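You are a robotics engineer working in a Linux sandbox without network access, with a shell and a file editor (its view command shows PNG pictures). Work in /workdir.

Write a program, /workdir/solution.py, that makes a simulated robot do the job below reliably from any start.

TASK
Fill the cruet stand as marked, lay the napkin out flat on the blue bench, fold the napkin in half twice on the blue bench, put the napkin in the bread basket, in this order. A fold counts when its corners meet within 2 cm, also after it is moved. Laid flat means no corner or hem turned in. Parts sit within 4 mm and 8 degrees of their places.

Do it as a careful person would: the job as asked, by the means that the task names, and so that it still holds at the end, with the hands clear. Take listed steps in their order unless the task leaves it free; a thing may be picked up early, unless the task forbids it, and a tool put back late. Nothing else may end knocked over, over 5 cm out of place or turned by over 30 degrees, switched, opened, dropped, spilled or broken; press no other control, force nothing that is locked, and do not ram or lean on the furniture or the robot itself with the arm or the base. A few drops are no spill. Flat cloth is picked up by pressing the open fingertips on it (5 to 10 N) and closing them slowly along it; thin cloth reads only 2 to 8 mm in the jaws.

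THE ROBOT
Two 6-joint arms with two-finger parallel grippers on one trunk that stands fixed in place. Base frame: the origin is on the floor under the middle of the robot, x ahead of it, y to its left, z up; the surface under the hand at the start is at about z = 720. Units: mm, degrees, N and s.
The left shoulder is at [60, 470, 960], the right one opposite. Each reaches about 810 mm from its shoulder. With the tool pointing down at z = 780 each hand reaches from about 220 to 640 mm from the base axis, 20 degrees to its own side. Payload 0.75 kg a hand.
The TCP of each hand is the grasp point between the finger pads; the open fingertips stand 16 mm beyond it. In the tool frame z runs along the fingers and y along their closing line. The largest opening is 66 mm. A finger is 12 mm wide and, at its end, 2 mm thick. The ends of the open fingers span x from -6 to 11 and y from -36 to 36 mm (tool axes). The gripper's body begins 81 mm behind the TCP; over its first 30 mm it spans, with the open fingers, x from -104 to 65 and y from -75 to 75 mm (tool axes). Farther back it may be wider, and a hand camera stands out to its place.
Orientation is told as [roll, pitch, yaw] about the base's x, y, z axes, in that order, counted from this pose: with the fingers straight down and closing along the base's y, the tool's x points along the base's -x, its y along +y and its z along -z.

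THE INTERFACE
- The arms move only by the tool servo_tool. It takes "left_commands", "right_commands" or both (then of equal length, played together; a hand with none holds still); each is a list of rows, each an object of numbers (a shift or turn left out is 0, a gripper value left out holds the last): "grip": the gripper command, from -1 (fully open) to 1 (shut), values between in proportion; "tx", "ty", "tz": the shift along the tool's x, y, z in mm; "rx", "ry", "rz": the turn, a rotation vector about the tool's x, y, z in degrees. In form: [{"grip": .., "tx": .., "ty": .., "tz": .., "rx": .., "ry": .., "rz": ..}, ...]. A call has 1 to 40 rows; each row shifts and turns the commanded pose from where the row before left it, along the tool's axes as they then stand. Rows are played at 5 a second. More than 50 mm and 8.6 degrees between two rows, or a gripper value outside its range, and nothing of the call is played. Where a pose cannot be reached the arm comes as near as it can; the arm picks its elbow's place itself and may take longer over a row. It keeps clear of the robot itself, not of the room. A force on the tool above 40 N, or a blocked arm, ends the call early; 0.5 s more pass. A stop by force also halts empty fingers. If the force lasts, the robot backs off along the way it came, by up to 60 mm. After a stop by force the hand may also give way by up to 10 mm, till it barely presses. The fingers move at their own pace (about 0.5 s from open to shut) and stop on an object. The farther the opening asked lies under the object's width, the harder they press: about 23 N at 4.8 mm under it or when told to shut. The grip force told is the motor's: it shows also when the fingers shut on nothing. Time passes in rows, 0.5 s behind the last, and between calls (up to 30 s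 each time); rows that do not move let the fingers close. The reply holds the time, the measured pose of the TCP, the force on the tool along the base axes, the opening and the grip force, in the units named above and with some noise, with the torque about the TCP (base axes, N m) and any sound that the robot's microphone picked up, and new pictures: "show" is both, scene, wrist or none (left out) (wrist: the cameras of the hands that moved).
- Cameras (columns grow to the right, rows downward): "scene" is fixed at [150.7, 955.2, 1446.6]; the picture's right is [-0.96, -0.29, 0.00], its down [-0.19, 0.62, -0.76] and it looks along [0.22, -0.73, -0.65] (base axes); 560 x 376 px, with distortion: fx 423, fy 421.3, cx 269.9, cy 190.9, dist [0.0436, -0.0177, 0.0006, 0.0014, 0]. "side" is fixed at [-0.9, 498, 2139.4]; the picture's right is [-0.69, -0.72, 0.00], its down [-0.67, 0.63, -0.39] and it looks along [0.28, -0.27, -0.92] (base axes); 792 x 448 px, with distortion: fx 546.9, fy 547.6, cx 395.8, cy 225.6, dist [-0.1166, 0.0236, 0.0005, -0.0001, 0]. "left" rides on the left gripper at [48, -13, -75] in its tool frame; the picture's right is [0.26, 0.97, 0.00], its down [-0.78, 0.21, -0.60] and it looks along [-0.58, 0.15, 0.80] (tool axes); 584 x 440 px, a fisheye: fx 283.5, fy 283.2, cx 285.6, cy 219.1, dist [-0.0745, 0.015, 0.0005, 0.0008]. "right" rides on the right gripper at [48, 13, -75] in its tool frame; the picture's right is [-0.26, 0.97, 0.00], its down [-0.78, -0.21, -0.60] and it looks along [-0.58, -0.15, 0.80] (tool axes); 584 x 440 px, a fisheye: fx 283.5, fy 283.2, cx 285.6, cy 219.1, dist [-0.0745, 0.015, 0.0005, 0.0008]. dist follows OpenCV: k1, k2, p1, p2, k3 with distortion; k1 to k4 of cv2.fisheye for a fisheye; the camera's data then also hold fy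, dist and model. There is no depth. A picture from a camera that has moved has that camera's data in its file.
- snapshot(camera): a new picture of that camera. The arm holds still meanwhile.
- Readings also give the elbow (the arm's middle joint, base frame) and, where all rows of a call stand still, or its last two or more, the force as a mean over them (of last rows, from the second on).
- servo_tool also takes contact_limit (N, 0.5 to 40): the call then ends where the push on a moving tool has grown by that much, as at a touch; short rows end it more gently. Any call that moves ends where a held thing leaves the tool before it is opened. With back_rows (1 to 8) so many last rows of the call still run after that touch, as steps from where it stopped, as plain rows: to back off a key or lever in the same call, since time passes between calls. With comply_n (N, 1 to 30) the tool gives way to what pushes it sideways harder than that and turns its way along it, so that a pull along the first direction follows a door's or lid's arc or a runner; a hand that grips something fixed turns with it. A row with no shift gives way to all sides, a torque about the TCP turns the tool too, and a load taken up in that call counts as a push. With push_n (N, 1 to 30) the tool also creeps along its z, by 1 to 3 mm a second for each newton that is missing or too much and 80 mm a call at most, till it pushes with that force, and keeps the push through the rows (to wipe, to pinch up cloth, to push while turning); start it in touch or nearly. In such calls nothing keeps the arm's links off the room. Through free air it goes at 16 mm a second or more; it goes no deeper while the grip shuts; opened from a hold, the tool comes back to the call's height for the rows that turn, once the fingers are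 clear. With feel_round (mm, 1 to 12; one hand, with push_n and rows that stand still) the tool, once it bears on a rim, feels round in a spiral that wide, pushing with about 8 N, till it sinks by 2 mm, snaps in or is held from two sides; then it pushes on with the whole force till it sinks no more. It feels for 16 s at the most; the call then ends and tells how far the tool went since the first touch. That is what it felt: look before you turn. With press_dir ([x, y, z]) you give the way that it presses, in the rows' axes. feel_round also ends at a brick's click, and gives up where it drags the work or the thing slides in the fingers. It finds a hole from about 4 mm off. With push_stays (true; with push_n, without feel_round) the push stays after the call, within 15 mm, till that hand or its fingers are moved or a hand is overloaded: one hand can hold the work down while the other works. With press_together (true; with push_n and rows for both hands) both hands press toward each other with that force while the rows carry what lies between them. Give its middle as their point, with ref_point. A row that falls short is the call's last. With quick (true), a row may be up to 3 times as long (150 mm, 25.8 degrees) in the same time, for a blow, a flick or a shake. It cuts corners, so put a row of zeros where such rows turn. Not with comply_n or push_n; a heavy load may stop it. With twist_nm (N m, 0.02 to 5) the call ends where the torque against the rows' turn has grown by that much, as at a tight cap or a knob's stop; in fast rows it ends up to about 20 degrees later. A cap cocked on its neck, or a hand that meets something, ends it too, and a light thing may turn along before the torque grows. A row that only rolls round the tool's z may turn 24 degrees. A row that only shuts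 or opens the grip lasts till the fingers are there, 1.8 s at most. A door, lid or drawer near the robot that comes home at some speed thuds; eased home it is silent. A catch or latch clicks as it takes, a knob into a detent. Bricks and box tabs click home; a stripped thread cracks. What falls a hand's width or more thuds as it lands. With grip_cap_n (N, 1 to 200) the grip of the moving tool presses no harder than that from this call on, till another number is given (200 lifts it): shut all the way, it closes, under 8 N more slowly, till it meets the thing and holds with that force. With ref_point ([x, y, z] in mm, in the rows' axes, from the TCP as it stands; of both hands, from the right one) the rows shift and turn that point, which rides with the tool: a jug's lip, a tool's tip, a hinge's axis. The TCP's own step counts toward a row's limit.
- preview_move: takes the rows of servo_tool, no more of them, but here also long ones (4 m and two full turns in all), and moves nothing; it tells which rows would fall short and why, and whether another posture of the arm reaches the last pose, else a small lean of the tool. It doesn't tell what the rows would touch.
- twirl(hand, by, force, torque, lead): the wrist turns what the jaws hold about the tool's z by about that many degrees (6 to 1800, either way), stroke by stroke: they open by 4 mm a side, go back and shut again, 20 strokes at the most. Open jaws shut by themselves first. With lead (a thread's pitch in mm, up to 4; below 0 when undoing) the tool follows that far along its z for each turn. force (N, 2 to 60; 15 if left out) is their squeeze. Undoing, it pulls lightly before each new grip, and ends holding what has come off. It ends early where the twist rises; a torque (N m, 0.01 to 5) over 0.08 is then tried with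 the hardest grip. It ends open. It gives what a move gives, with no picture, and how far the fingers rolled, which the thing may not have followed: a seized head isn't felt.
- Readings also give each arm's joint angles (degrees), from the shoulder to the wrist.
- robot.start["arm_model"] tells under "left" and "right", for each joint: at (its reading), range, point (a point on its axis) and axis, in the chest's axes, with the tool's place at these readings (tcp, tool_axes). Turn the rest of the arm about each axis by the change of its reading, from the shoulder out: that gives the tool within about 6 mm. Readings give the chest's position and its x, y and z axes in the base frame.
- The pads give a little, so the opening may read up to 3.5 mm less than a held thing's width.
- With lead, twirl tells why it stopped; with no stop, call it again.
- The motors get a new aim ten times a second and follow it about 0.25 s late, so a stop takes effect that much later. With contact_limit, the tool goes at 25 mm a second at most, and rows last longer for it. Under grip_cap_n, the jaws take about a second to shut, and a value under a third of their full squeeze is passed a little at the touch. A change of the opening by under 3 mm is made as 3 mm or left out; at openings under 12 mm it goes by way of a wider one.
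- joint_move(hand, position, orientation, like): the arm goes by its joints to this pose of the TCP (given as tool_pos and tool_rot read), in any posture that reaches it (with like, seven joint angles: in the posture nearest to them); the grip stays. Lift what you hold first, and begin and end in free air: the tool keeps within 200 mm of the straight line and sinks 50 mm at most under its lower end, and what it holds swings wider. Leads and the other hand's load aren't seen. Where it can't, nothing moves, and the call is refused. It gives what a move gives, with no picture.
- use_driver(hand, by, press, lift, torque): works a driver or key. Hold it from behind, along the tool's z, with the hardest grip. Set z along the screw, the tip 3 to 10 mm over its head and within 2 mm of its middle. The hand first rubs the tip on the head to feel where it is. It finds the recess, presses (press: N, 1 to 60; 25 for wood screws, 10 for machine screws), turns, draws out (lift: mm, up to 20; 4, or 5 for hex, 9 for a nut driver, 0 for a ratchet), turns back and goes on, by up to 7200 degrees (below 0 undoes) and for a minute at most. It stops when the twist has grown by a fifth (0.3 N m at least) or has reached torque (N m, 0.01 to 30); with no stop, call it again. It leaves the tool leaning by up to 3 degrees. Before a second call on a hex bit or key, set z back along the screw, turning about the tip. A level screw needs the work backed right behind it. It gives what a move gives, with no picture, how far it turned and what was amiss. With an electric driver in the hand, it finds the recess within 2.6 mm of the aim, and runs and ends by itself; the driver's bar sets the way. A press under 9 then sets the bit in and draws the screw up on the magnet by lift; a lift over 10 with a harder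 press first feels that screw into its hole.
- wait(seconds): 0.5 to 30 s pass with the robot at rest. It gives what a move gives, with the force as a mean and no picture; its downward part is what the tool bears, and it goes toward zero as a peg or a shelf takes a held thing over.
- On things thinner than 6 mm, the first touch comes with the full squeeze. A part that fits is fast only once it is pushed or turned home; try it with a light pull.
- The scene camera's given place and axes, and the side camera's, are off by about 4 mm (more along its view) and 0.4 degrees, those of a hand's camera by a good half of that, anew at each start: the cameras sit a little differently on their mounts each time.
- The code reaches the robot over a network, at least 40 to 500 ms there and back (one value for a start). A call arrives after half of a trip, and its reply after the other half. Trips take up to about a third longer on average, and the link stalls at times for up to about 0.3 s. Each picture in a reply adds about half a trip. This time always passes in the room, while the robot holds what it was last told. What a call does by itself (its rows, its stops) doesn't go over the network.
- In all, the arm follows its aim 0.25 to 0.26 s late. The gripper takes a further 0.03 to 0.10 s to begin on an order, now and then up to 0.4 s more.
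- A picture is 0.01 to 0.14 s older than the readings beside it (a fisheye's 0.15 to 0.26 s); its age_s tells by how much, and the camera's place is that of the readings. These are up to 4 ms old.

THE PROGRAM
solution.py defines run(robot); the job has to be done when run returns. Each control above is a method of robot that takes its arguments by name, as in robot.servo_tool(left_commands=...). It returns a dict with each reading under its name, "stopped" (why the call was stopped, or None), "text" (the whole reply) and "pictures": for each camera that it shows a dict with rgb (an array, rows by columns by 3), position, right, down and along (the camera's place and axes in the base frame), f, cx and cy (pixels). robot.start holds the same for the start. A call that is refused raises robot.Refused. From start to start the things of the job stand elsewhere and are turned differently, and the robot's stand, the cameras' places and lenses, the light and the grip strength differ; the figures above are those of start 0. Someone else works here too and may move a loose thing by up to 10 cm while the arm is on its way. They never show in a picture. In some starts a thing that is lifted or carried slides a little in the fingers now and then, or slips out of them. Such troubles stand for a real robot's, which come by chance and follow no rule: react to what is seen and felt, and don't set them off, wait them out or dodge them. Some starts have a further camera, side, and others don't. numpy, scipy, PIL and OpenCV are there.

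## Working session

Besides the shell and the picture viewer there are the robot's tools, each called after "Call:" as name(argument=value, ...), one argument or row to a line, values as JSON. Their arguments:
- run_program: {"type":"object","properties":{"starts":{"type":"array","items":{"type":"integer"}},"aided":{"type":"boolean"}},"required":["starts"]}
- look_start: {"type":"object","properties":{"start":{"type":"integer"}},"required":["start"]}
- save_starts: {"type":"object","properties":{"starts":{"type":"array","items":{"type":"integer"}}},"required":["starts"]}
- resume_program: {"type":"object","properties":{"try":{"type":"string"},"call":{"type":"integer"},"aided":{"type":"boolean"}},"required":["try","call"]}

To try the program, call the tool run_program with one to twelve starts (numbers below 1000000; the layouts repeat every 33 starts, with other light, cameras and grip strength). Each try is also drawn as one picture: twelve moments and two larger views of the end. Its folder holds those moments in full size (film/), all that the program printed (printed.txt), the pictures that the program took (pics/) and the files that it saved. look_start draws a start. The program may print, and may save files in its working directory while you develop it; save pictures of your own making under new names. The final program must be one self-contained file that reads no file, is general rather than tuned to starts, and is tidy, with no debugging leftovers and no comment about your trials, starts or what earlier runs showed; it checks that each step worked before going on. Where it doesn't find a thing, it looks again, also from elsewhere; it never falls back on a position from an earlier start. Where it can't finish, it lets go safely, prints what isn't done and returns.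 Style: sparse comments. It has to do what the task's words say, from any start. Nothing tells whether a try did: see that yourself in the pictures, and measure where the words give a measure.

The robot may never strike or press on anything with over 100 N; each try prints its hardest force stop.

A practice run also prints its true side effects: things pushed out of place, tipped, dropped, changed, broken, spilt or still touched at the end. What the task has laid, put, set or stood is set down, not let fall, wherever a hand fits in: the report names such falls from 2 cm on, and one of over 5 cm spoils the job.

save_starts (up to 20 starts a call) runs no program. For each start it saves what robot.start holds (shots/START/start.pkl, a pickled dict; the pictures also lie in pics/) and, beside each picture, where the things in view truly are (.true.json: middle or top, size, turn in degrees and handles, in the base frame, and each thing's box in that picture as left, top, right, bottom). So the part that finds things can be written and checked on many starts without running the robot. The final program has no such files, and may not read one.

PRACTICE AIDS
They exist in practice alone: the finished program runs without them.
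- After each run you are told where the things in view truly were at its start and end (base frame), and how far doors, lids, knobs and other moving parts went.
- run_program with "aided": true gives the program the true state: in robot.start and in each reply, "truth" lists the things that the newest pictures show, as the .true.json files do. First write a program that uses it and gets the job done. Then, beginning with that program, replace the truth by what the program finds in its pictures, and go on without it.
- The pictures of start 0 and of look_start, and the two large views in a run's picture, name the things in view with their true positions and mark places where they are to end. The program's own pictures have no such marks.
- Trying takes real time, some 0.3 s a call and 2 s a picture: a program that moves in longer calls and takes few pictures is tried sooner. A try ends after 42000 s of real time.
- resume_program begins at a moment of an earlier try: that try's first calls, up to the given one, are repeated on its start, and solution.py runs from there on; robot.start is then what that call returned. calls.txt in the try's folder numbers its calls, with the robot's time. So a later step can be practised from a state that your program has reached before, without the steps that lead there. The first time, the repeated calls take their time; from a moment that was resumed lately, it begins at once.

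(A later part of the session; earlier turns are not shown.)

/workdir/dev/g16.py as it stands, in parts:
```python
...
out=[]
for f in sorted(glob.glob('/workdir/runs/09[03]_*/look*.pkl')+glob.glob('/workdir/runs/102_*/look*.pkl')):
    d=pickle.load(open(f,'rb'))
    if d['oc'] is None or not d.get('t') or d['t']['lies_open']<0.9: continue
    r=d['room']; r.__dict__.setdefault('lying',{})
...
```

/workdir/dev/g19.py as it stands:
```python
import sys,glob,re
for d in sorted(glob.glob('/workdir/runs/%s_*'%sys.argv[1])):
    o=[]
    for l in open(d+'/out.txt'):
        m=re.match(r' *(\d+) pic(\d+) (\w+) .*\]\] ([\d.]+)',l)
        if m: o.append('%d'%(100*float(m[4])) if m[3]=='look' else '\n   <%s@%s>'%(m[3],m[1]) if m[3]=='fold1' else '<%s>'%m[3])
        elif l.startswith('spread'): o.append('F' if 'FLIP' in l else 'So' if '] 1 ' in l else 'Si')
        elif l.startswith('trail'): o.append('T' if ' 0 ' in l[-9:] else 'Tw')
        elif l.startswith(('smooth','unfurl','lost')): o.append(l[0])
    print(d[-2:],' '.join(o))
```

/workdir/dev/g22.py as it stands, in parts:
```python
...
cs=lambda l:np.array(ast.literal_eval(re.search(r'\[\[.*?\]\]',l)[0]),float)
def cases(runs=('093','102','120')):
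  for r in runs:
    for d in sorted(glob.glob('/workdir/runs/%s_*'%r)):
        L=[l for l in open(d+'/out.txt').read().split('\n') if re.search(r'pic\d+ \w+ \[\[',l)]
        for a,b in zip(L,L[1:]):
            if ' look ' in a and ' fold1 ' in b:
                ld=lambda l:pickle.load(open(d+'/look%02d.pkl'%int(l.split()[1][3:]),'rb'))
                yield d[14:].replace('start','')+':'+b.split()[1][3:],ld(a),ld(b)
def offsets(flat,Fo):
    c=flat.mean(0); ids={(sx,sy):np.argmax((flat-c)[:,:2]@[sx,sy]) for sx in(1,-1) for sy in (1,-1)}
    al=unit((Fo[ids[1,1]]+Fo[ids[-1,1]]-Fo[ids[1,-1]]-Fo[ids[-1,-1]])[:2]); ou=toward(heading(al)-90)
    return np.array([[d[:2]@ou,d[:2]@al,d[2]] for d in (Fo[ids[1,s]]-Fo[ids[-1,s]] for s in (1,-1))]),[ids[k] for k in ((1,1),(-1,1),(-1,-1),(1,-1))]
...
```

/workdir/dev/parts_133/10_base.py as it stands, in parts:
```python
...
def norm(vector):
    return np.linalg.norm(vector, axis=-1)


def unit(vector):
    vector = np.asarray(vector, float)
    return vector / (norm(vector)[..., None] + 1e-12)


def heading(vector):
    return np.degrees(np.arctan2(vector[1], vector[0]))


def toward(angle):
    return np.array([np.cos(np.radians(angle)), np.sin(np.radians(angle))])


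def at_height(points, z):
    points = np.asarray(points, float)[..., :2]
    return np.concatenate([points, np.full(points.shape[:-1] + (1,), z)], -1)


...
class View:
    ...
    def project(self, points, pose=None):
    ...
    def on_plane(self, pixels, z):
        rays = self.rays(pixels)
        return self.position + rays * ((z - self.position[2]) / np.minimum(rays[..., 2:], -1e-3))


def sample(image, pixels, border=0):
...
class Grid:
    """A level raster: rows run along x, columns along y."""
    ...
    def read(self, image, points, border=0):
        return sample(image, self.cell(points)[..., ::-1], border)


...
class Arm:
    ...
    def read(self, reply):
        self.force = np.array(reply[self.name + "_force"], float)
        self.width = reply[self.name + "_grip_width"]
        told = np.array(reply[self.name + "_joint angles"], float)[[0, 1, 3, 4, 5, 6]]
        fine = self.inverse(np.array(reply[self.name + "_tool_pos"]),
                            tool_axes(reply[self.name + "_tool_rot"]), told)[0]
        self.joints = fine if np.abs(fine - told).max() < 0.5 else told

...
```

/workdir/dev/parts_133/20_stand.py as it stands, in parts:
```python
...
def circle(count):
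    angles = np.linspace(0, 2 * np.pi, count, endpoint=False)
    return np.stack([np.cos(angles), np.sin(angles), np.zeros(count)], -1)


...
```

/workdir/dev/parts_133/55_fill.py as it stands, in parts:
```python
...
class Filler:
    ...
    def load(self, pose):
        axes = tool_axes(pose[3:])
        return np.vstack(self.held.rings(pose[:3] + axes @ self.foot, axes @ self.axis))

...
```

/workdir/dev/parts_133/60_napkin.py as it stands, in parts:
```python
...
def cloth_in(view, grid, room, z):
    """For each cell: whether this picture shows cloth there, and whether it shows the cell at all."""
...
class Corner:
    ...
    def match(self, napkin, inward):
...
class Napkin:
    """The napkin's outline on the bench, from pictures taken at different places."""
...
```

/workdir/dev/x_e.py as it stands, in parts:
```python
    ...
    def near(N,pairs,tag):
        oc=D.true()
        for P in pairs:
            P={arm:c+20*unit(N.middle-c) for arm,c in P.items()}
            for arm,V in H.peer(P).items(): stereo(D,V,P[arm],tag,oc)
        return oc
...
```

View /workdir/dev/o.png

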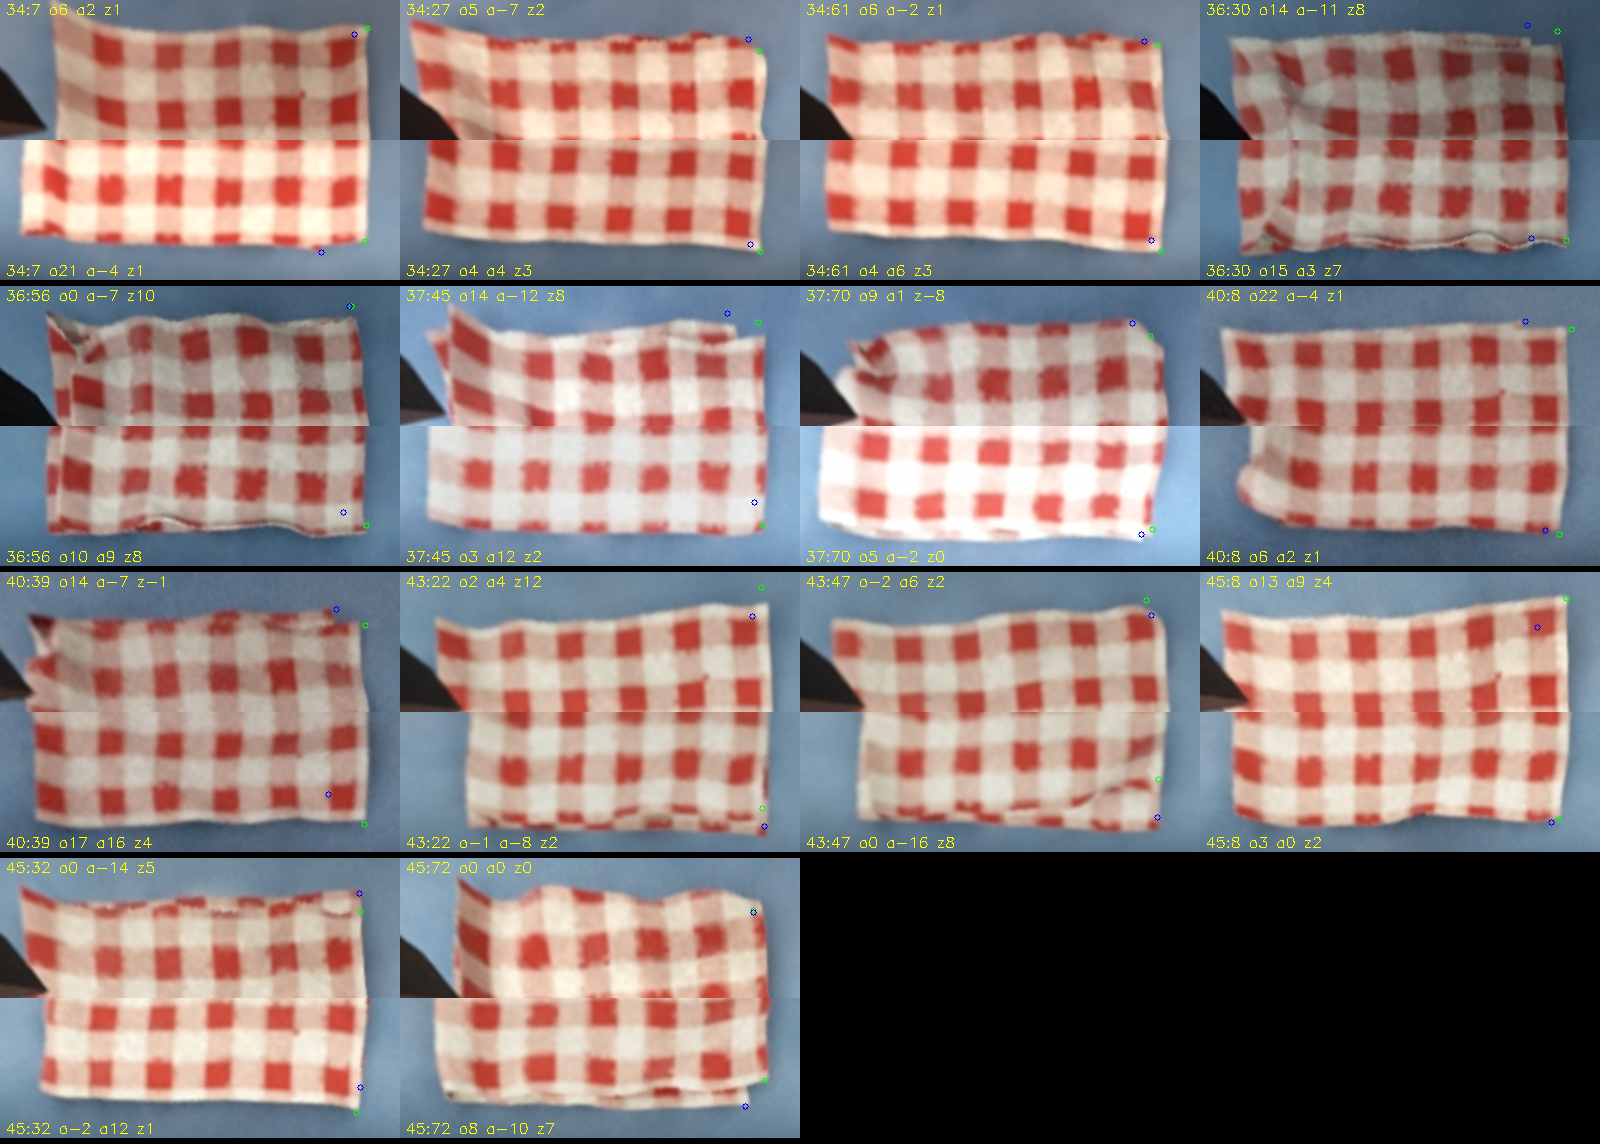

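```bash
cd /workdir/dev; cut -c1-200 ../runs/122_start34/printed.txt | head -30; grep -h "FOLD1\|pinch\|hover" ../runs/121_start34/printed.txt | cut -c1-200| head; cat > k2.py <<'E'
from g22 import *
def all_strips():
    for name,a,b in cases():
        o,ids=offsets(a['oc'],b['oc']); oc=b['oc']; top=oc[[ids[0],ids[3]]]; bot=oc[[ids[1],ids[2]]]
        if norm(o).max()<60: s=np.argsort(top[:,0]); yield name,b,top[s],bot[s]
if __name__=='__main__':
  X=[]
  for name,b,top,bot in all_strips():
    N=Napkin(b['views'],b['room']); fl,nl,nr,fr=N.upright; al=unit(fr-nr); ou=toward(heading(al)-90); L=norm(fr-nr)
    u,w=np.arange(-30,L+30),np.arange(-220,30.); M=N.grid.read(N.mask.astype(np.float32),nr+u[:,None,None]*al+w[:,None]*ou)
    W=M.sum(1); Ln=M.sum(0); d=(top-bot)[:,:2]; ws=[np.median(W[(u>a)&(u<a+50)]) for a in np.linspace(10,L-60,6)]
    print('%-10s'%name,'out',(d@ou).round(),'W',np.round(ws),'| al',(d@al).round(),'L',[round(np.median(Ln[(w>a-25)&(w<a)])) for a in (-8,-33,-58,-83)])
E
python3 k2.py
```

```text
 676 pic0 look [[323, -207, 1], [654, -181, 2], [629, 148, 2], [297, 127, 1]] 0.99 top 9 shear 0.4 333 332
   seen 1.016 [332. 336. 333. 330.] -1.1 [2. 4. 2. 3.] [3. 3.] [9, 14, 14, 12] 
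midline [-0.1 -1.7] [1.6 1.6]
fold (array([409.8,  59.8]), 5, array([-0.1,  1. ]), 60) [(-85, 0), (95, 0)]
(0, 0) down far  -4.5 near   4.0 asym  -8.5 (0.41 0.40) | far  -3.5 near   3.4 asym  -6.9 (0.43 0.40) [65.8, 65.5]
(0, 0) shut far  -2.1 near  -0.8 asym  -1.3 (0.37 0.64) | far  -3.5 near   2.1 asym  -5.6 (0.34 0.59) [2.2, 2.0]
   gathers [(28, 29), (26, 33)]
 715 pic3 look [[348, -207, 1], [642, -178, 2], [620, 143, 3], [322, 126, 1]] 0.88 top 21 shear -0.2 297 328
   seen 0.914 [299. 332. 304. 330.] 0.0 [4. 6. 5. 6.] [5. 4.] [10, 13, 14, 14] 
midline [8.4 0.8] [1.3 1.1]
fold (array([409.8,  59.8]), 5, array([-0.1,  1. ]), 60) [(96, 0), (96, 0)]
(8, 8) down far   9.7 near   4.0 asym   5.7 (0.69 0.65) | far   7.3 near  -1.8 asym   9.1 (0.42 0.32) [66.1, 65.8]
(8, 8) shut far   1.5 near  -1.6 asym   3.0 (0.95 0.84) | far  11.2 near  -1.2 asym  12.4 (0.35 0.58) [2.2, 2.2]
   gathers [(19, 9), (23, 13)]
 757 pic6 look [[359, -208, 1], [643, -179, 2], [623, 143, 2], [329, 127, 1]] 0.87 top 22 shear -0.1 290 329
   seen 0.900 [291. 332. 301. 332.] -0.1 [5. 5. 6. 7.] [6. 4.] [12, 14, 14, 13] 
midline [-7.3  4.4] [1.1 0.2]
fold (array([409.8,  59.8]), 5, array([-0.1,  1. ]), 60) [(92, 0), (92, 0)]
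(-4, -4) down far -13.4 near   8.4 asym   7.5 (0.69 0.64) | far   4.6 near  -1.2 asym   5.8 (0.40 0.40) [65.8, 65.5]
(-4, -4) shut far  13.6 near  -3.8 asym -11.9 (0.94 0.82) | far   3.2 near  -3.8 asym   7.0 (0.29 0.50) [3.1, 9.0]
   gathers [(30, 4), (24, 20)]
 803 pic9 look [[358, -205, 1], [630, -184, 2], [630, 139, 2], [332, 126, 1]] 0.85 top 25 shear -1.0 286 327
   seen 0.881 [275. 333. 305. 331.] 0.8 [3. 2. 8. 7.] [7. 6.] [12, 13, 14, 14] 
midline [6.  6.5] [0.6 0.3]
fold (array([409.8,  59.8]), 5, array([-0.1,  1. ]), 60) [(92, 0), (92, 0)]
(4, 4) down far  10.0 near   8.9 asym   1.1 (0.69 0.66) | far   3.0 near   4.3 asym  -1.3 (0.36 0.40) [66.1, 66.1]
(4, 4) shut far  11.4 near   0.1 asym  11.3 (0.93 0.83) | far   1.3 near   6.7 asym  -5.4 (0.34 0.58) [2.5, 2.2]
   gathers [(28, 12), (10, 32)]
[2.5, 2.2]
 839 start [[249, -139, 57], [285, -156, 14], [602, -82, 64], [580, -104, 26]] 0.12 top 180 gaps [58, 49]
hover [array([465.8, 123.1, 730.7,   0.1]), array([ 493.1, -177.3,  735.2,   -0.2])]
pinch [(2.5, array([462.4, 120.4, 722.8])), (2.8, array([ 489.5, -178.2,  721.2]))]
pinched [array([462.2, 120.7, 723. ,  -0.5]), array([ 489.4, -178.4,  721.4,   -0. ])]
 707 pinched [[353, -209, 1], [624, -183, 2], [598, 147, 2], [327, 127, 1]] 0.83 top 22 shear -0.3 272 334
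FOLD1 out/al/z [array([-4.,  1.,  0.]), array([3., 5., 2.])]
pinch [(2.2, array([293.6, -43.4, 724.2])), (1.7, array([536.8, -23.3, 724.6]))]
093_19:8   out [  2. -13.] W [155. 153. 163. 165. 161. 157.] | al [4. 6.] L [331, 340, 340, 333]
093_19:24  out [8. 6.] W [162. 165. 166. 165. 163. 158.] | al [-3. -4.] L [336, 338, 339, 340]
093_22:9   out [ 4. -1.] W [159. 159. 158. 159. 159. 155.] | al [ -6. -15.] L [344, 343, 341, 339]
093_27:12  out [-0.  4.] W [153. 154. 156. 158. 159. 157.] | al [-4. -4.] L [338, 339, 339, 339]
102_24:19  out [-10.   6.] W [166. 169. 170. 172. 172. 168.] | al [-4. -6.] L [342, 338, 336, 337]
102_25:7   out [2. 8.] W [156. 158. 163. 163. 160. 160.] | al [-0. -3.] L [338, 338, 334, 335]
102_25:38  out [15. 23.] W [155. 160. 164. 166. 170. 164.] | al [-27. -19.] L [336, 346, 345, 344]
102_29:13  out [-18.  -1.] W [158. 160. 161. 159. 160. 162.] | al [ 4. -8.] L [335, 336, 336, 336]
102_29:46  out [-6. -4.] W [152. 152. 160. 165. 166. 165.] | al [ 1. -7.] L [333, 340, 339, 336]
102_31:7   out [4. 7.] W [157. 155. 157. 159. 159. 157.] | al [2. 0.] L [335, 336, 338, 337]
102_31:46  out [13.  4.] W [164. 165. 164. 161. 156. 155.] | al [-14. -14.] L [342, 340, 337, 335]
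102_32:5   out [ 6. 29.] W [166. 168. 167. 166. 168. 164.] | al [ 4. -1.] L [333, 337, 336, 335]
120_34:7   out [22.  6.] W [174. 172. 169. 167. 163. 159.] | al [5. 2.] L [337, 338, 338, 336]
120_34:27  out [5. 5.] W [162. 159. 149. 146. 145. 157.] | al [-4. -7.] L [339, 338, 338, 335]
120_34:61  out [4. 7.] W [168. 168. 165. 160. 164. 163.] | al [-6. -3.] L [339, 339, 336, 333]
120_36:30  out [16. 14.] W [165. 166. 168. 168. 170. 168.] | al [ -3. -11.] L [330, 330, 333, 331]
120_36:56  out [10. -1.] W [161. 157. 159. 160. 159. 157.] | al [-9. -8.] L [334, 328, 332, 328]
120_37:45  out [ 4. 15.] W [165. 161. 157. 152. 152. 153.] | al [-12. -13.] L [344, 345, 342, 339]
120_37:70  out [5. 9.] W [161. 166. 165. 164. 165. 159.] | al [3. 1.] L [337, 335, 336, 337]
120_40:8   out [ 7. 23.] W [159. 162. 165. 166. 169. 173.] | al [-2. -5.] L [338, 339, 339, 337]
120_40:39  out [18. 14.] W [162. 165. 164. 164. 165. 163.] | al [-17.  -7.] L [337, 337, 339, 337]
120_43:22  out [-2.  2.] W [150. 151. 159. 164. 164. 164.] | al [8. 5.] L [339, 336, 333, 330]
120_43:47  out [-1. -3.] W [153. 153. 159. 166. 169. 167.] | al [16.  6.] L [341, 338, 336, 332]
120_45:8   out [ 3. 14.] W [164. 168. 169. 170. 170. 167.] | al [ 1. 10.] L [342, 340, 338, 338]
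120_45:32  out [-2. -0.] W [164. 165. 167. 168. 168. 165.] | al [-13. -14.] L [346, 342, 340, 340]
120_45:72  out [9. 0.] W [161. 164. 163. 162. 160. 158.] | al [10.  1.] L [342, 342, 342, 344]
```

```bash
cd /workdir/dev; cat > k3.py <<'E'
from g22 import *
for name,a,b in cases():
    r,k=name.split(':'); L=open('/workdir/runs/'+r.replace('_','_start')+'/out.txt').read().split('\n'); i=[j for j,l in enumerate(L) if ' pic%s fold1'%k in l][0]
    j=max(n for n in range(i) if L[n].startswith('midline')); o,ids=offsets(a['oc'],b['oc']); B=L[j:i]
    p=[l for l in B if l.startswith('pinch ')]; w=re.findall(r'\((\d+\.\d), array',p[0]) if p else ''; w2=[l for l in B if re.match(r'\[[\d.]+, [\d.]+\]',l)]
    g=''; q=[l for l in B if ' pinched ' in l]
    if q:
        P=cs(q[0]); F=a['oc']; u=unit((F[ids[0]]-F[ids[1]]+F[ids[3]]-F[ids[2]])[:2]); g=[(round((F[f]-P[f])[:2]@u),round((P[n]-F[n])[:2]@u)) for f,n in ((ids[0],ids[1]),(ids[3],ids[2]))]
    print('%-10s'%name,'out',o[:,0].round(),'al',o[:,1].round(),w,w2,g,B[0][8:22],re.sub('array','',B[1])[5:])
E
python3 k3.py; python3 g19.py 120 2>/dev/null | cut -c1-250 | head -30
```

```text
093_19:8   out [-13.   2.] al [6. 4.] ['2.5', '2.8'] ['[2.5, 2.8]']  [0.  4.4] [1.6 (([409.8,  59.8]), 5, ([-0.1,  1. ]), 60) [(86, 0), (86, 0)]
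093_19:24  out [6. 8.] al [-4. -3.] ['2.5', '2.2'] ['[2.5, 2.2]']  [ 9.2 -3.3] [1 (([409.8,  59.8]), 5, ([-0.1,  1. ]), 60) [(94, 0), (94, 0)]
093_22:9   out [-1.  3.] al [-15.  -6.] ['2.6', '2.2'] ['[2.6, 2.2]']  [-1.9 -0. ] [1 (([409.8,  59.8]), 5, ([-0.1,  1. ]), 60) [(-90, 0), (90, 0)]
093_27:12  out [ 4. -0.] al [-4. -4.] ['2.9', '2.7'] ['[2.9, 2.7]']  [ 2.7 -0.1] [1 (([424.8,  74.8]), 5, ([-0.1,  1. ]), 60) [(-85, 0), (95, 0)]
102_24:19  out [  5. -10.] al [-6. -4.] ['1.8', '7.2'] ['[1.8, 7.2]']  [1.4 0.1] [1.5 (([409.8,  59.8]), 5, ([-0.1,  1. ]), 60) [(93, 0), (93, 0)]
102_25:5   out [288. 286.] al [0. 0.] ['23.1', '19.7'] ['[23.1, 22.8]']  [-1.2  1.6] [1 (([409.8,  59.8]), 5, ([-0.1,  1. ]), 60) [(89, 0), (89, 0)]
102_25:7   out [8. 2.] al [-3. -0.] ['2.4', '2.7'] ['[2.4, 2.7]']  [-1.3  1.1] [1 (([409.8,  59.8]), 5, ([-0.1,  1. ]), 60) [(89, 0), (89, 0)]
102_25:38  out [22. 14.] al [-19. -27.] ['2.4', '2.2'] ['[2.4, 2.2]']  [2.1 1.3] [1.6 (([409.8,  59.8]), 5, ([-0.1,  1. ]), 60) [(87, 0), (87, 0)]
102_29:13  out [ -1. -18.] al [-8.  3.] ['1.8', '1.9'] ['[1.8, 1.8]']  [-5.  -0.8] [1 (([409.8,  59.8]), 5, ([-0.1,  1. ]), 60) [(85, 0), (85, 0)]
102_29:46  out [-4. -6.] al [-7.  1.] ['2.1', '2.5'] ['[2.1, 2.5]']  [-1.4 -2.1] [1 (([409.8,  59.8]), 5, ([-0.1,  1. ]), 60) [(89, 0), (89, 0)]
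102_31:7   out [7. 4.] al [0. 2.] ['2.6', '2.9'] ['[2.6, 2.9]']  [1.4 1.7] [1.5 (([409.8,  59.8]), 5, ([-0.1,  1. ]), 60) [(90, 0), (90, 0)]
102_31:46  out [ 4. 13.] al [-14. -14.] ['2.3', '2.0'] ['[2.3, 2.0]']  [ 0.1 -0.2] [1 (([409.8,  59.8]), 5, ([-0.1,  1. ]), 60) [(89, 0), (89, 0)]
102_32:5   out [29.  7.] al [-2.  4.] ['2.3', '2.0'] ['[2.3, 2.0]']  [ 7.9 -1.1] [1 (([409.8,  59.8]), 5, ([-0.1,  1. ]), 60) [(90, 0), (90, 0)]
120_34:7   out [ 6. 22.] al [2. 6.] ['2.2', '2.0'] ['[2.2, 2.0]'] [(31, 29), (18, 27)] [-0.2 -0.8] [1 (([409.8,  59.8]), 5, ([-0.1,  1. ]), 60) [(-85, 0), (95, 0)]
120_34:27  out [5. 5.] al [-7. -4.] ['1.7', '2.5'] ['[1.7, 2.5]'] [(28, 25), (30, 30)] [1.6 0.3] [1.6 (([409.8,  59.8]), 5, ([-0.1,  1. ]), 60) [(85, 0), (85, 0)]
120_34:61  out [7. 4.] al [-3. -6.] ['2.2', '2.5'] ['[2.2, 2.2]'] [(31, 30), (20, 52)] [ 2.3 -5. ] [1 (([409.8,  59.8]), 5, ([-0.1,  1. ]), 60) [(91, 0), (91, 0)]
120_36:30  out [14. 16.] al [-11.  -3.] ['2.6', '3.0'] ['[2.6, 2.8]'] [(30, 43), (32, 43)] [-1.4  2.8] [1 (([409.8,  59.8]), 5, ([-0.1,  1. ]), 60) [(90, 0), (90, 0)]
120_36:56  out [-1. 10.] al [-8. -9.] ['2.2', '2.2'] ['[2.2, 2.2]'] [(29, 31), (30, 29)] [-1.   3.9] [1 (([409.8,  59.8]), 5, ([-0.1,  1. ]), 60) [(91, 0), (91, 0)]
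120_37:45  out [14.  3.] al [-13. -13.] ['2.7', '2.3'] ['[2.7, 2.3]'] [(29, 45), (32, 28)] [-0.8  2.1] [1 (([409.8,  59.8]), 5, ([-0.1,  1. ]), 60) [(90, 0), (90, 0)]
120_37:70  out [9. 5.] al [1. 3.] ['2.9', '1.9'] ['[2.9, 1.9]'] [(31, 26), (29, 25)] [-0.9  2.8] [1 (([409.8,  59.8]), 5, ([-0.1,  1. ]), 60) [(87, 0), (87, 0)]
120_40:8   out [23.  7.] al [-5. -3.] ['8.5', '3.4'] ['[8.5, 3.4]'] [(23, 32), (30, 24)] [1.8 2.8] [1.5 (([409.8,  59.8]), 5, ([-0.1,  1. ]), 60) [(91, 0), (91, 0)]
120_40:39  out [14. 18.] al [ -7. -17.] ['2.6', '2.2'] ['[2.6, 2.2]'] [(34, 41), (27, 26)] [ 0.5 -2.8] [1 (([409.8,  59.8]), 5, ([-0.1,  1. ]), 60) [(89, 0), (89, 0)]
120_43:22  out [ 2. -1.] al [5. 8.] ['2.3', '2.5'] ['[2.3, 2.5]'] [(29, 32), (31, 27)] [-6.6  3.6] [1 (([409.8,  59.8]), 5, ([-0.1,  1. ]), 60) [(89, 0), (89, 0)]
120_43:47  out [-3. -1.] al [ 6. 16.] ['2.4', '2.8'] ['[2.0, 2.8]'] [(31, 31), (30, 27)] [-1.3  3. ] [1 (([409.8,  59.8]), 5, ([-0.1,  1. ]), 60) [(85, 0), (85, 0)]
120_45:8   out [14.  3.] al [10.  1.] ['2.3', '2.0'] ['[2.3, 2.0]'] [(29, 31), (29, 27)] [3.  3.1] [1.4 (([409.8,  74.8]), 5, ([-0.1,  1. ]), 60) [(91, 0), (91, 0)]
120_45:32  out [-0. -2.] al [-14. -13.] ['2.3', '8.1'] ['[2.3, 8.1]'] [(31, 23), (25, 23)] [4.4 2.9] [1.6 (([409.8,  74.8]), 5, ([-0.1,  1. ]), 60) [(92, 0), (92, 0)]
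120_45:72  out [0. 9.] al [ 1. 10.] ['2.3', '2.0'] ['[2.3, 2.0]'] [(29, 31), (31, 29)] [2.1 2.6] [1.5 (([409.8,  74.8]), 5, ([-0.1,  1. ]), 60) [(86, 0), (86, 0)]
34 20 T 45 So 99 
   <fold1@735> 
   <fold1@836> Si 49 So 50 Tw 39 Si 65 So 81 Si 98 
   <fold1@1228> <fold2> <turned> <stowed> T 39 So 63 Si 93 s 94 s 95 s 96 So 93 s 96 
   <fold1@1801> <fold2> <turned> 26 T 20
36 24 T 35 So 33 T 31 Tw 28 So 39 Si 42 Si 44 Tw 28 So 46 Si 46 Si 67 Si 89 u 89 s 94 s 95 s 95 So 97 
   <fold1@1159> 
   <fold1@1265> Si 49 So 60 Si 48 Tw 34 Si 89 So 97 s 96 
   <fold1@1624> 
   <fold1@1687> Si 46 So 48 Tw 31 So 31 T 34 Si 33 Tw 34
37 19 T 28 Si 41 So 55 Si 95 s 96 s 97 s 96 Si 96 s 97 s 97 s 97 So 98 
   <fold1@989> <fold2> <turned> <stowed> T 20 T 31 Tw 28 Si 42 So 63 Si 96 u 95 
   <fold1@1567> <fold2> T 25 T 33 Tw 39 Si 40 Si 77 u 76 So l 24 Tw 28
40 23 T 44 Si 75 So 97 
   <fold1@805> <fold2> T 23 T 21 Tw 22 T 25 Si 28 Tw 27 Si 30 T 47 So 89 u 89 s 94 s 95 u 95 
   <fold1@1572> Si 44 So 48 Tw 27 Si 30 Si 55 So 93 u 93 s 95 s 95 s 96 Si 96
43 24 T 38 So 35 Si 76 So 95 u 95 s 94 s 95 s 97 Si 97 
   <fold1@857> <fold2> <turned> <stowed> T 40 So 94 u 94 s 95 s 96 F 80 Si 97 
   <fold1@1330> 
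   <fold1@1392> <fold2> <turned> <stowed> T 23 T 26 Tw 32 So 33 Si 47 So 65 Si 93 s 92 s 95 s 94
45 25 T 36 Si 75 So 97 
   <fold1@602> <fold2> T 22 T 22 Tw 39 Si 59 So 94 u u 94 F 76 u 76 Si 95 
   <fold1@1174> 
   <fold1@1234> 
   <fold1@1284> Si 49 So 51 Tw 36 Si 41 Si 33 Tw 28 Si 39 So 95 u 94 s 95 s 96 s 96 Si 90 u 90 s 94 s 97 s 96 Si 94 s 97 
   <fold1@2009> 
   <fold1@2068> <fold2> <turned> <stowed>
```

```bash
cd /workdir/dev; cat > k4.py <<'E'
from g22 import *
def weave(N):
    fl,nl,nr,fr=N.upright; t=np.linspace(0.05,0.95,120); u,w=t[:,None,None],t[:,None]
    red=N.grid.read(N.red,(1-u)*((1-w)*nr+w*nl)+u*((1-w)*fr+w*fl)); e=np.exp(2j*np.pi*(t-.5)*SIDE/CHECK); red=red-red.mean()
    return np.array([red.mean(1)@e,red.mean(0)@e])
if __name__=='__main__':
    for name,a,b in cases():
        o,ids=offsets(a['oc'],b['oc']); z=weave(Napkin(a['views'],a['room'])); print(name,ids,np.sign(z.imag),np.abs(z).round(1),(np.angle(z*-1j*np.sign(z.imag))/2/np.pi*CHECK).round(1))
E
python3 k4.py | sed 's/np.int64//g' | sort -k2,5; sed -n 1,60p parts/50_survey.py; grep -n "def smooth" -A8 parts/20_stand.py; grep -n "def blind" -A22 parts/20_stand.py
```

```text
102_29:13 [(0), (1), (2), (3)] [-1. -1.] [5.6 5.9] [2.  0.7]
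102_29:46 [(0), (1), (2), (3)] [-1. -1.] [5.9 6.4] [ 1.2 -0. ]
120_37:70 [(0), (1), (2), (3)] [-1. -1.] [5.1 4.9] [-0.9 -0.6]
120_45:72 [(0), (3), (2), (1)] [-1. -1.] [5.8 5.8] [-1.9 -0.7]
120_34:27 [(1), (0), (3), (2)] [ 1. -1.] [6.1 6.3] [-1.1 -0.2]
120_34:61 [(1), (0), (3), (2)] [ 1. -1.] [5.4 5.4] [-0.7 -1.1]
093_19:24 [(1), (2), (3), (0)] [-1.  1.] [4.2 6.2] [-3.1 -0.6]
093_22:9 [(1), (2), (3), (0)] [-1.  1.] [6.1 6.1] [1.1 0.3]
093_27:12 [(1), (2), (3), (0)] [-1.  1.] [5.6 5.5] [-2.   0.9]
102_25:38 [(1), (2), (3), (0)] [-1.  1.] [6.4 6.3] [-1.9  0. ]
102_31:7 [(1), (2), (3), (0)] [-1.  1.] [6.1 5.8] [-1.5  1.1]
120_36:30 [(1), (2), (3), (0)] [-1.  1.] [5.5 5.8] [-0.2 -0.5]
120_36:56 [(1), (2), (3), (0)] [-1.  1.] [5.3 5.6] [-2.6 -0.4]
102_24:19 [(2), (1), (0), (3)] [1. 1.] [6.  6.2] [-1.2 -0.3]
120_43:47 [(2), (1), (0), (3)] [1. 1.] [4.7 5.3] [-0.1  0.7]
093_19:8 [(2), (3), (0), (1)] [1. 1.] [5.9 6. ] [-2.2  0.7]
102_25:5 [(2), (3), (0), (1)] [1. 1.] [6.2 5.9] [-0.2  0.5]
102_25:7 [(2), (3), (0), (1)] [1. 1.] [5.9 5.9] [0.2 0.7]
102_32:5 [(2), (3), (0), (1)] [1. 1.] [4.7 5.3] [-2.7 -0.6]
120_34:7 [(2), (3), (0), (1)] [1. 1.] [6.2 6.2] [ 0.1 -0.2]
120_40:8 [(2), (3), (0), (1)] [1. 1.] [5.7 5.6] [-1.5 -0.5]
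120_43:22 [(2), (3), (0), (1)] [1. 1.] [3.8 5.4] [0.9 0.8]
120_45:8 [(2), (3), (0), (1)] [1. 1.] [5.5 5.4] [-2.3 -0.5]
120_40:39 [(3), (0), (1), (2)] [ 1. -1.] [5.8 5.8] [-0.6 -1.1]
120_45:32 [(3), (0), (1), (2)] [ 1. -1.] [5.7 5.8] [-2.7 -0.2]
102_31:46 [(3), (2), (1), (0)] [-1.  1.] [6.3 6.3] [-0.2  1.2]
120_37:45 [(3), (2), (1), (0)] [-1.  1.] [4.9 4.7] [-0.6  0.1]


# ---------------------------------------------------------------- looking around

def camera_on_tool(arm):
    """The hand camera's place, and the middle of its free field of view, in the tool frame."""
    return np.array([48.0, -13.0 * arm.side, -75.0]), unit([-0.2, 0.05 * arm.side, 0.98])


def viewpoint(arm, target, yaw, slant, distance):
    """The pose from which the hand's camera sees the target along a ray that leans toward yaw."""
    place, ray = camera_on_tool(arm)
    angles = np.array([0.0, 11.5 - slant, yaw])
    return np.r_[np.asarray(target) - tool_axes(angles) @ (place + distance * ray), angles]


def aimed(arm, wrist, target, roll):
    """The pose with the wrist at this point and the camera on the target, rolled about its line of sight."""
    place, axes = camera_on_tool(arm)[0] + [0, 0, arm.hand], TOOL_DOWN
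    for _ in range(8):
        line = unit(target - wrist - axes @ place)
        yaw = heading((target - wrist)[:2])
        level = about_z(yaw) @ about_y(11.5 - np.degrees(np.arctan2(line[:2] @ toward(yaw), -line[2])))
        axes = turn(roll * line) @ level @ TOOL_DOWN
    return np.r_[wrist + arm.hand * axes[:, 2], tool_angles(axes)]


def in_reach(arm, poses, spare=8):
    return all(arm.posture(pose)[1] > spare for pose in np.atleast_2d(poses))


class Survey:
    """Finds the things and calibrates the arms on the stand."""

    def __init__(self, rig):
        self.rig, self.calibration = rig, Calibration(rig.arms)
        self.room = Room(self.calibration)

    def parking(self, arm):
        return np.array([380, arm.side * 520, 1080, 0, 0, 0.0])

    def go(self, arm, pose, width=None, floor=930):
        """To a pose by a way that leads over everything on the bench."""
        route = [pose]
        if arm.goal[2] < floor - 5:
            route.insert(0, within_reach(arm, raised(arm.goal, floor - arm.goal[2]), 3))
        if pose[2] < floor - 5:
            route.insert(-1, within_reach(arm, raised(pose, floor - pose[2]), 3))
        self.rig.travel({arm: route}, 220, width and {arm: grip_for(width)})

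    def park(self, arm):
        self.go(arm, self.parking(arm))

    def see(self, arm, pose):
        self.go(arm, pose, 66, 910)
        return self.rig.look(arm)

    def see_stand(self, view, around=None):
        around = self.room.stand if around is None else around
        sighting = sight_stand(view, around, self.room.hidden(view, stand=around))
54:def smooth(view, sigma=0.7):
55-    return cv2.GaussianBlur(view.rgb.astype(np.float32), (0, 0), sigma)
56-
57-
58-def circle(count):
59-    angles = np.linspace(0, 2 * np.pi, count, endpoint=False)
60-    return np.stack([np.cos(angles), np.sin(angles), np.zeros(count)], -1)
61-
62-
17:def blind(view, margin=6):
18-    """Where a picture shows the hand's own fingers, or nothing."""
19-    mask = np.zeros(view.rgb.shape[:2], np.uint8)
20-    if view.arm:
21-        position, axes = view.tool
22-        for sign in (1, -1):
23-            sections = finger_outline(view.width, sign)
24-            for a, b in zip(sections, sections[1:]):
25-                steps = np.linspace(a, b, 4)
26-                for k in range(3):
27-                    paint_hull(mask, view, steps[k:k + 2].reshape(-1, 3) @ axes.T + position)
28-        mask[norm(np.stack(np.indices(mask.shape)[::-1], -1) - view.middle) > view.focal[0]] = 1
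29-        mask[int(view.middle[1] + 0.62 * view.focal[1]):] = 1
30-        mask = cv2.dilate(mask, disc(margin))
31-    mask[:2] = mask[-2:] = mask[:, :2] = mask[:, -2:] = 1
32-    return mask
33-
34-
35-def edge_normals(view, points, tangents, outward, pose=None):
36-    pixels = view.project(points, pose)
37-    along = view.project(points + 0.5 * tangents, pose) - pixels
38-    normals = unit(along[..., ::-1] * [1, -1])
39-    side = np.sum(normals * (view.project(points + 0.5 * outward, pose) - pixels), -1)
```

```bash
cd /workdir/dev; cat > k5.py <<'E'
from k4 import *
def top_corner(view,room,corner,axes,signs,z,size=44,show=None):
    grid=Grid(corner-130,corner+130,1.0); cloth,shown,red=cloth_in(view,grid,room,z)
    cloth=ndimage.binary_opening(cloth,np.ones((3,3))); local=(grid.points[cloth]-corner)@axes.T
    local=local[(np.abs(local-10)<32).all(1)]; outer=np.percentile(local,0.3,0)
    steps=np.arange(-6,23+size,1.); stripe=np.tanh(3*np.sin(2*np.pi*(SIDE/2-np.arange(size)-.5)/CHECK))
    checks=((1.6+signs[0]*stripe)[:,None]*(1.6+signs[1]*stripe)).astype(np.float32); best=(-1,)
    for a,b in itertools.product(range(-12,13,4),repeat=2):
        tw=np.array([toward(a),toward(90+b)]); P=corner+(outer+np.stack(np.meshgrid(steps,steps,indexing='ij'),-1)@tw)@axes
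        sc=cv2.matchTemplate(grid.read(red.astype(np.float32),P),checks,cv2.TM_CCOEFF_NORMED); k=np.array(np.unravel_index(sc.argmax(),sc.shape))
        best=max(best,(sc.max(),(k-6)@tw,a,b),key=lambda e:e[0])
    if show is not None:
        s=np.arange(-22,78,.5); im=np.ascontiguousarray(sample(view.rgb,view.project(at_height(corner+np.stack(np.meshgrid(s,s,indexing='ij'),-1)@axes,z))))
        for p,c in ((outer,(0,0,0)),(outer+best[1],(0,255,255))): cv2.drawMarker(im,tuple(((p[::-1]+22)*2).astype(int).tolist()),c,cv2.MARKER_CROSS,9,1)
        show.append(im)
    return corner+outer@axes,best[1],best[0]
def data():
    for f in sorted(glob.glob('/workdir/runs/120_*/near*.pkl')):
        d=pickle.load(open(f,'rb'))
        if d['tag']=='flat': continue
        k=int(f[-6:-4]); ls=[g for g in sorted(glob.glob(f[:-10]+'look*.pkl')) if int(g[-6:-4])<k]; last=pickle.load(open(ls[-1],'rb'))
        for g in ls[::-1]:
            a=pickle.load(open(g,'rb'))
            if a['t']['lies_open']>.9: break
        yield f[23:25]+':%d'%k,d,last,a
if __name__=='__main__':
    ims=[]
    for name,d,last,a in data():
        if (d['tag']=='strip')!=(sys.argv[1]=='strip'): continue
        sx,sy=np.sign(weave(Napkin(a['views'],a['room'])).imag); ids=offsets(a['oc'],d['oc'])[1]; z=723 if d['tag']=='strip' else 725 if d['tag']=='square' else 731
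        N=Napkin(last['views'],last['room'],z); U=N.upright; k=np.argmin(norm(U-d['p'][:2])); c=U[k]; e1,e2=unit(U[k-1]-c),unit(U[(k+1)%4]-c)
        if d['tag']=='strip': axes,signs,top=(np.array([e1,e2]),(sx,-sy),ids[3]) if k==2 else (np.array([e2,e1]),(sx,sy),ids[0])
        else: axes,signs,top=np.array([e2,e1]),(-sx,-sy),ids[2]
        oc=d['oc']; near=oc[norm(oc-oc[top])<100]; tr=(oc[top,:2]@axes.T-(near[:,:2]@axes.T).min(0)); out=[]
        for v in d['views']:
            o,r,s=top_corner(v,d['room'],c,axes,signs,z,show=ims); out+=[r.round(),round(float(s),2)]
            for j,p in enumerate(oc): cv2.circle(ims[-1],tuple(((((v.on_plane(v.project(p),z)[:2]-c)@axes.T)[::-1]+22)*2).astype(int).tolist()),3,(0,255,0) if j==top else (0,0,255),1)
            cv2.putText(ims[-1],name,(60,12),0,.45,(255,255,0),1)
        print(name,d['tag'],'true',tr.round(),'z',round(oc[top,2]-z),'gap',round(norm(near[:,None]-near).max()),'est',*out)
    if sys.argv[1]=='strip': ims=ims[::2]
    ims+=[ims[0]*0]*(-len(ims)%8); png('o.png',np.vstack([np.hstack(ims[k:k+8]) for k in range(0,len(ims),8)]))
E
time python3 k5.py strip; python3 k5.py square
```

```text
34:8 strip true [0. 5.] z -1 gap 22 est [ 3. 11.] 0.96 [3. 4.] 0.96
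34:9 strip true [ 0. -0.] z 1 gap 7 est [2. 3.] 0.91 [3. 2.] 0.94
34:28 strip true [0. 0.] z 1 gap 7 est [21. 23.] 0.96 [3. 3.] 0.96
34:29 strip true [0. 7.] z 0 gap 9 est [3. 7.] 0.95 [4. 4.] 0.95
34:62 strip true [ 0. -0.] z 1 gap 8 est [19. 22.] 0.95 [4. 1.] 0.96
34:63 strip true [0. 3.] z -1 gap 7 est [6. 6.] 0.92 [3. 8.] 0.93
36:31 strip true [ 0. -0.] z 11 gap 18 est [5. 2.] 0.88 [ 2. 23.] 0.91
36:32 strip true [ 0. 11.] z 6 gap 20 est [ 2. 11.] 0.86 [24. 28.] 0.86
36:57 strip true [ 0. -0.] z 8 gap 16 est [3. 2.] 0.95 [ 3. 23.] 0.91
36:58 strip true [1. 8.] z 11 gap 13 est [2. 9.] 0.89 [3. 4.] 0.94
37:46 strip true [0. 0.] z -1 gap 13 est [2. 4.] 0.93 [3. 3.] 0.94
37:47 strip true [ 0. 13.] z 6 gap 21 est [ 1. 13.] 0.89 [ 2. 12.] 0.92
37:71 strip true [0. 3.] z -2 gap 6 est [22. 17.] 0.86 [7. 6.] 0.88
37:72 strip true [ 0. -0.] z -2 gap 12 est [5. 4.] 0.91 [23.  3.] 0.89
40:9 strip true [0. 0.] z -1 gap 7 est [5. 3.] 0.94 [4. 3.] 0.94
40:10 strip true [0. 5.] z -1 gap 23 est [2. 5.] 0.94 [3. 5.] 0.96
40:40 strip true [0. 0.] z 2 gap 25 est [3. 1.] 0.92 [3. 3.] 0.94
40:41 strip true [-0.  7.] z 1 gap 16 est [4. 9.] 0.91 [24.  8.] 0.88
43:23 strip true [2. 8.] z 0 gap 8 est [6. 8.] 0.93 [4. 7.] 0.93
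43:24 strip true [0. 0.] z 10 gap 13 est [2. 3.] 0.94 [2. 3.] 0.96
43:48 strip true [ 2. 16.] z 7 gap 18 est [ 6. 16.] 0.92 [25. 15.] 0.91
43:49 strip true [ 2. -0.] z 0 gap 7 est [ 5. -1.] 0.94 [2. 1.] 0.94
45:9 strip true [0. 1.] z 0 gap 4 est [6. 3.] 0.96 [5. 2.] 0.96
45:10 strip true [0. 0.] z 9 gap 17 est [8. 2.] 0.89 [4. 2.] 0.91
45:33 strip true [2. 0.] z -1 gap 13 est [ 6. 23.] 0.95 [4. 2.] 0.95
45:34 strip true [ 1. 14.] z 3 gap 15 est [25. 11.] 0.82 [0. 7.] 0.87
45:73 strip true [ 0. 10.] z 5 gap 15 est [ 1. 12.] 0.93 [ 3. 15.] 0.94
45:74 strip true [-0.  0.] z -2 gap 1 est [ 3. 24.] 0.88 [ 3. 24.] 0.95
34:36 square true [13.  6.] z 8 gap 19 est [16.  5.] 0.81 [13.  5.] 0.94
34:40 stowed true [12.  6.] z 9 gap 18 est [13.  7.] 0.96 [12. 10.] 0.96
34:70 square true [0. 0.] z 7 gap 0 est [22.  4.] 0.92 [18.  9.] 0.94
37:54 square true [15. 18.] z 11 gap 25 est [18. 14.] 0.88 [16. 13.] 0.95
37:58 stowed true [12. 27.] z 8 gap 31 est [12. 22.] 0.93 [12. 24.] 0.82
37:79 square true [0. 0.] z -1 gap 0 est [10. 25.] 0.68 [24.  7.] 0.78
40:17 square true [22. 14.] z -1 gap 34 est [23. 10.] 0.83 [22.  7.] 0.9
43:31 square true [15.  0.] z -2 gap 28 est [17.  2.] 0.92 [17.  4.] 0.89
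43:35 stowed true [ 1. 23.] z 4 gap 27 est [ 3. 23.] 0.95 [28. 21.] 0.92
43:62 square true [14. -0.] z 2 gap 21 est [11. 24.] 0.9 [12. 24.] 0.9
43:66 stowed true [7. 7.] z 4 gap 18 est [8. 6.] 0.96 [ 6. 13.] 0.92
45:18 square true [0. 0.] z -2 gap 0 est [23. 26.] 0.81 [23.  8.] 0.86
45:85 square true [12.  5.] z 10 gap 26 est [16.  6.] 0.88 [11.  4.] 0.95
45:89 stowed true [ 4. 24.] z 7 gap 27 est [ 6. 24.] 0.87 [ 7. 24.] 0.86
real	0m19.399s
user	0m18.577s
sys	0m1.070s
```

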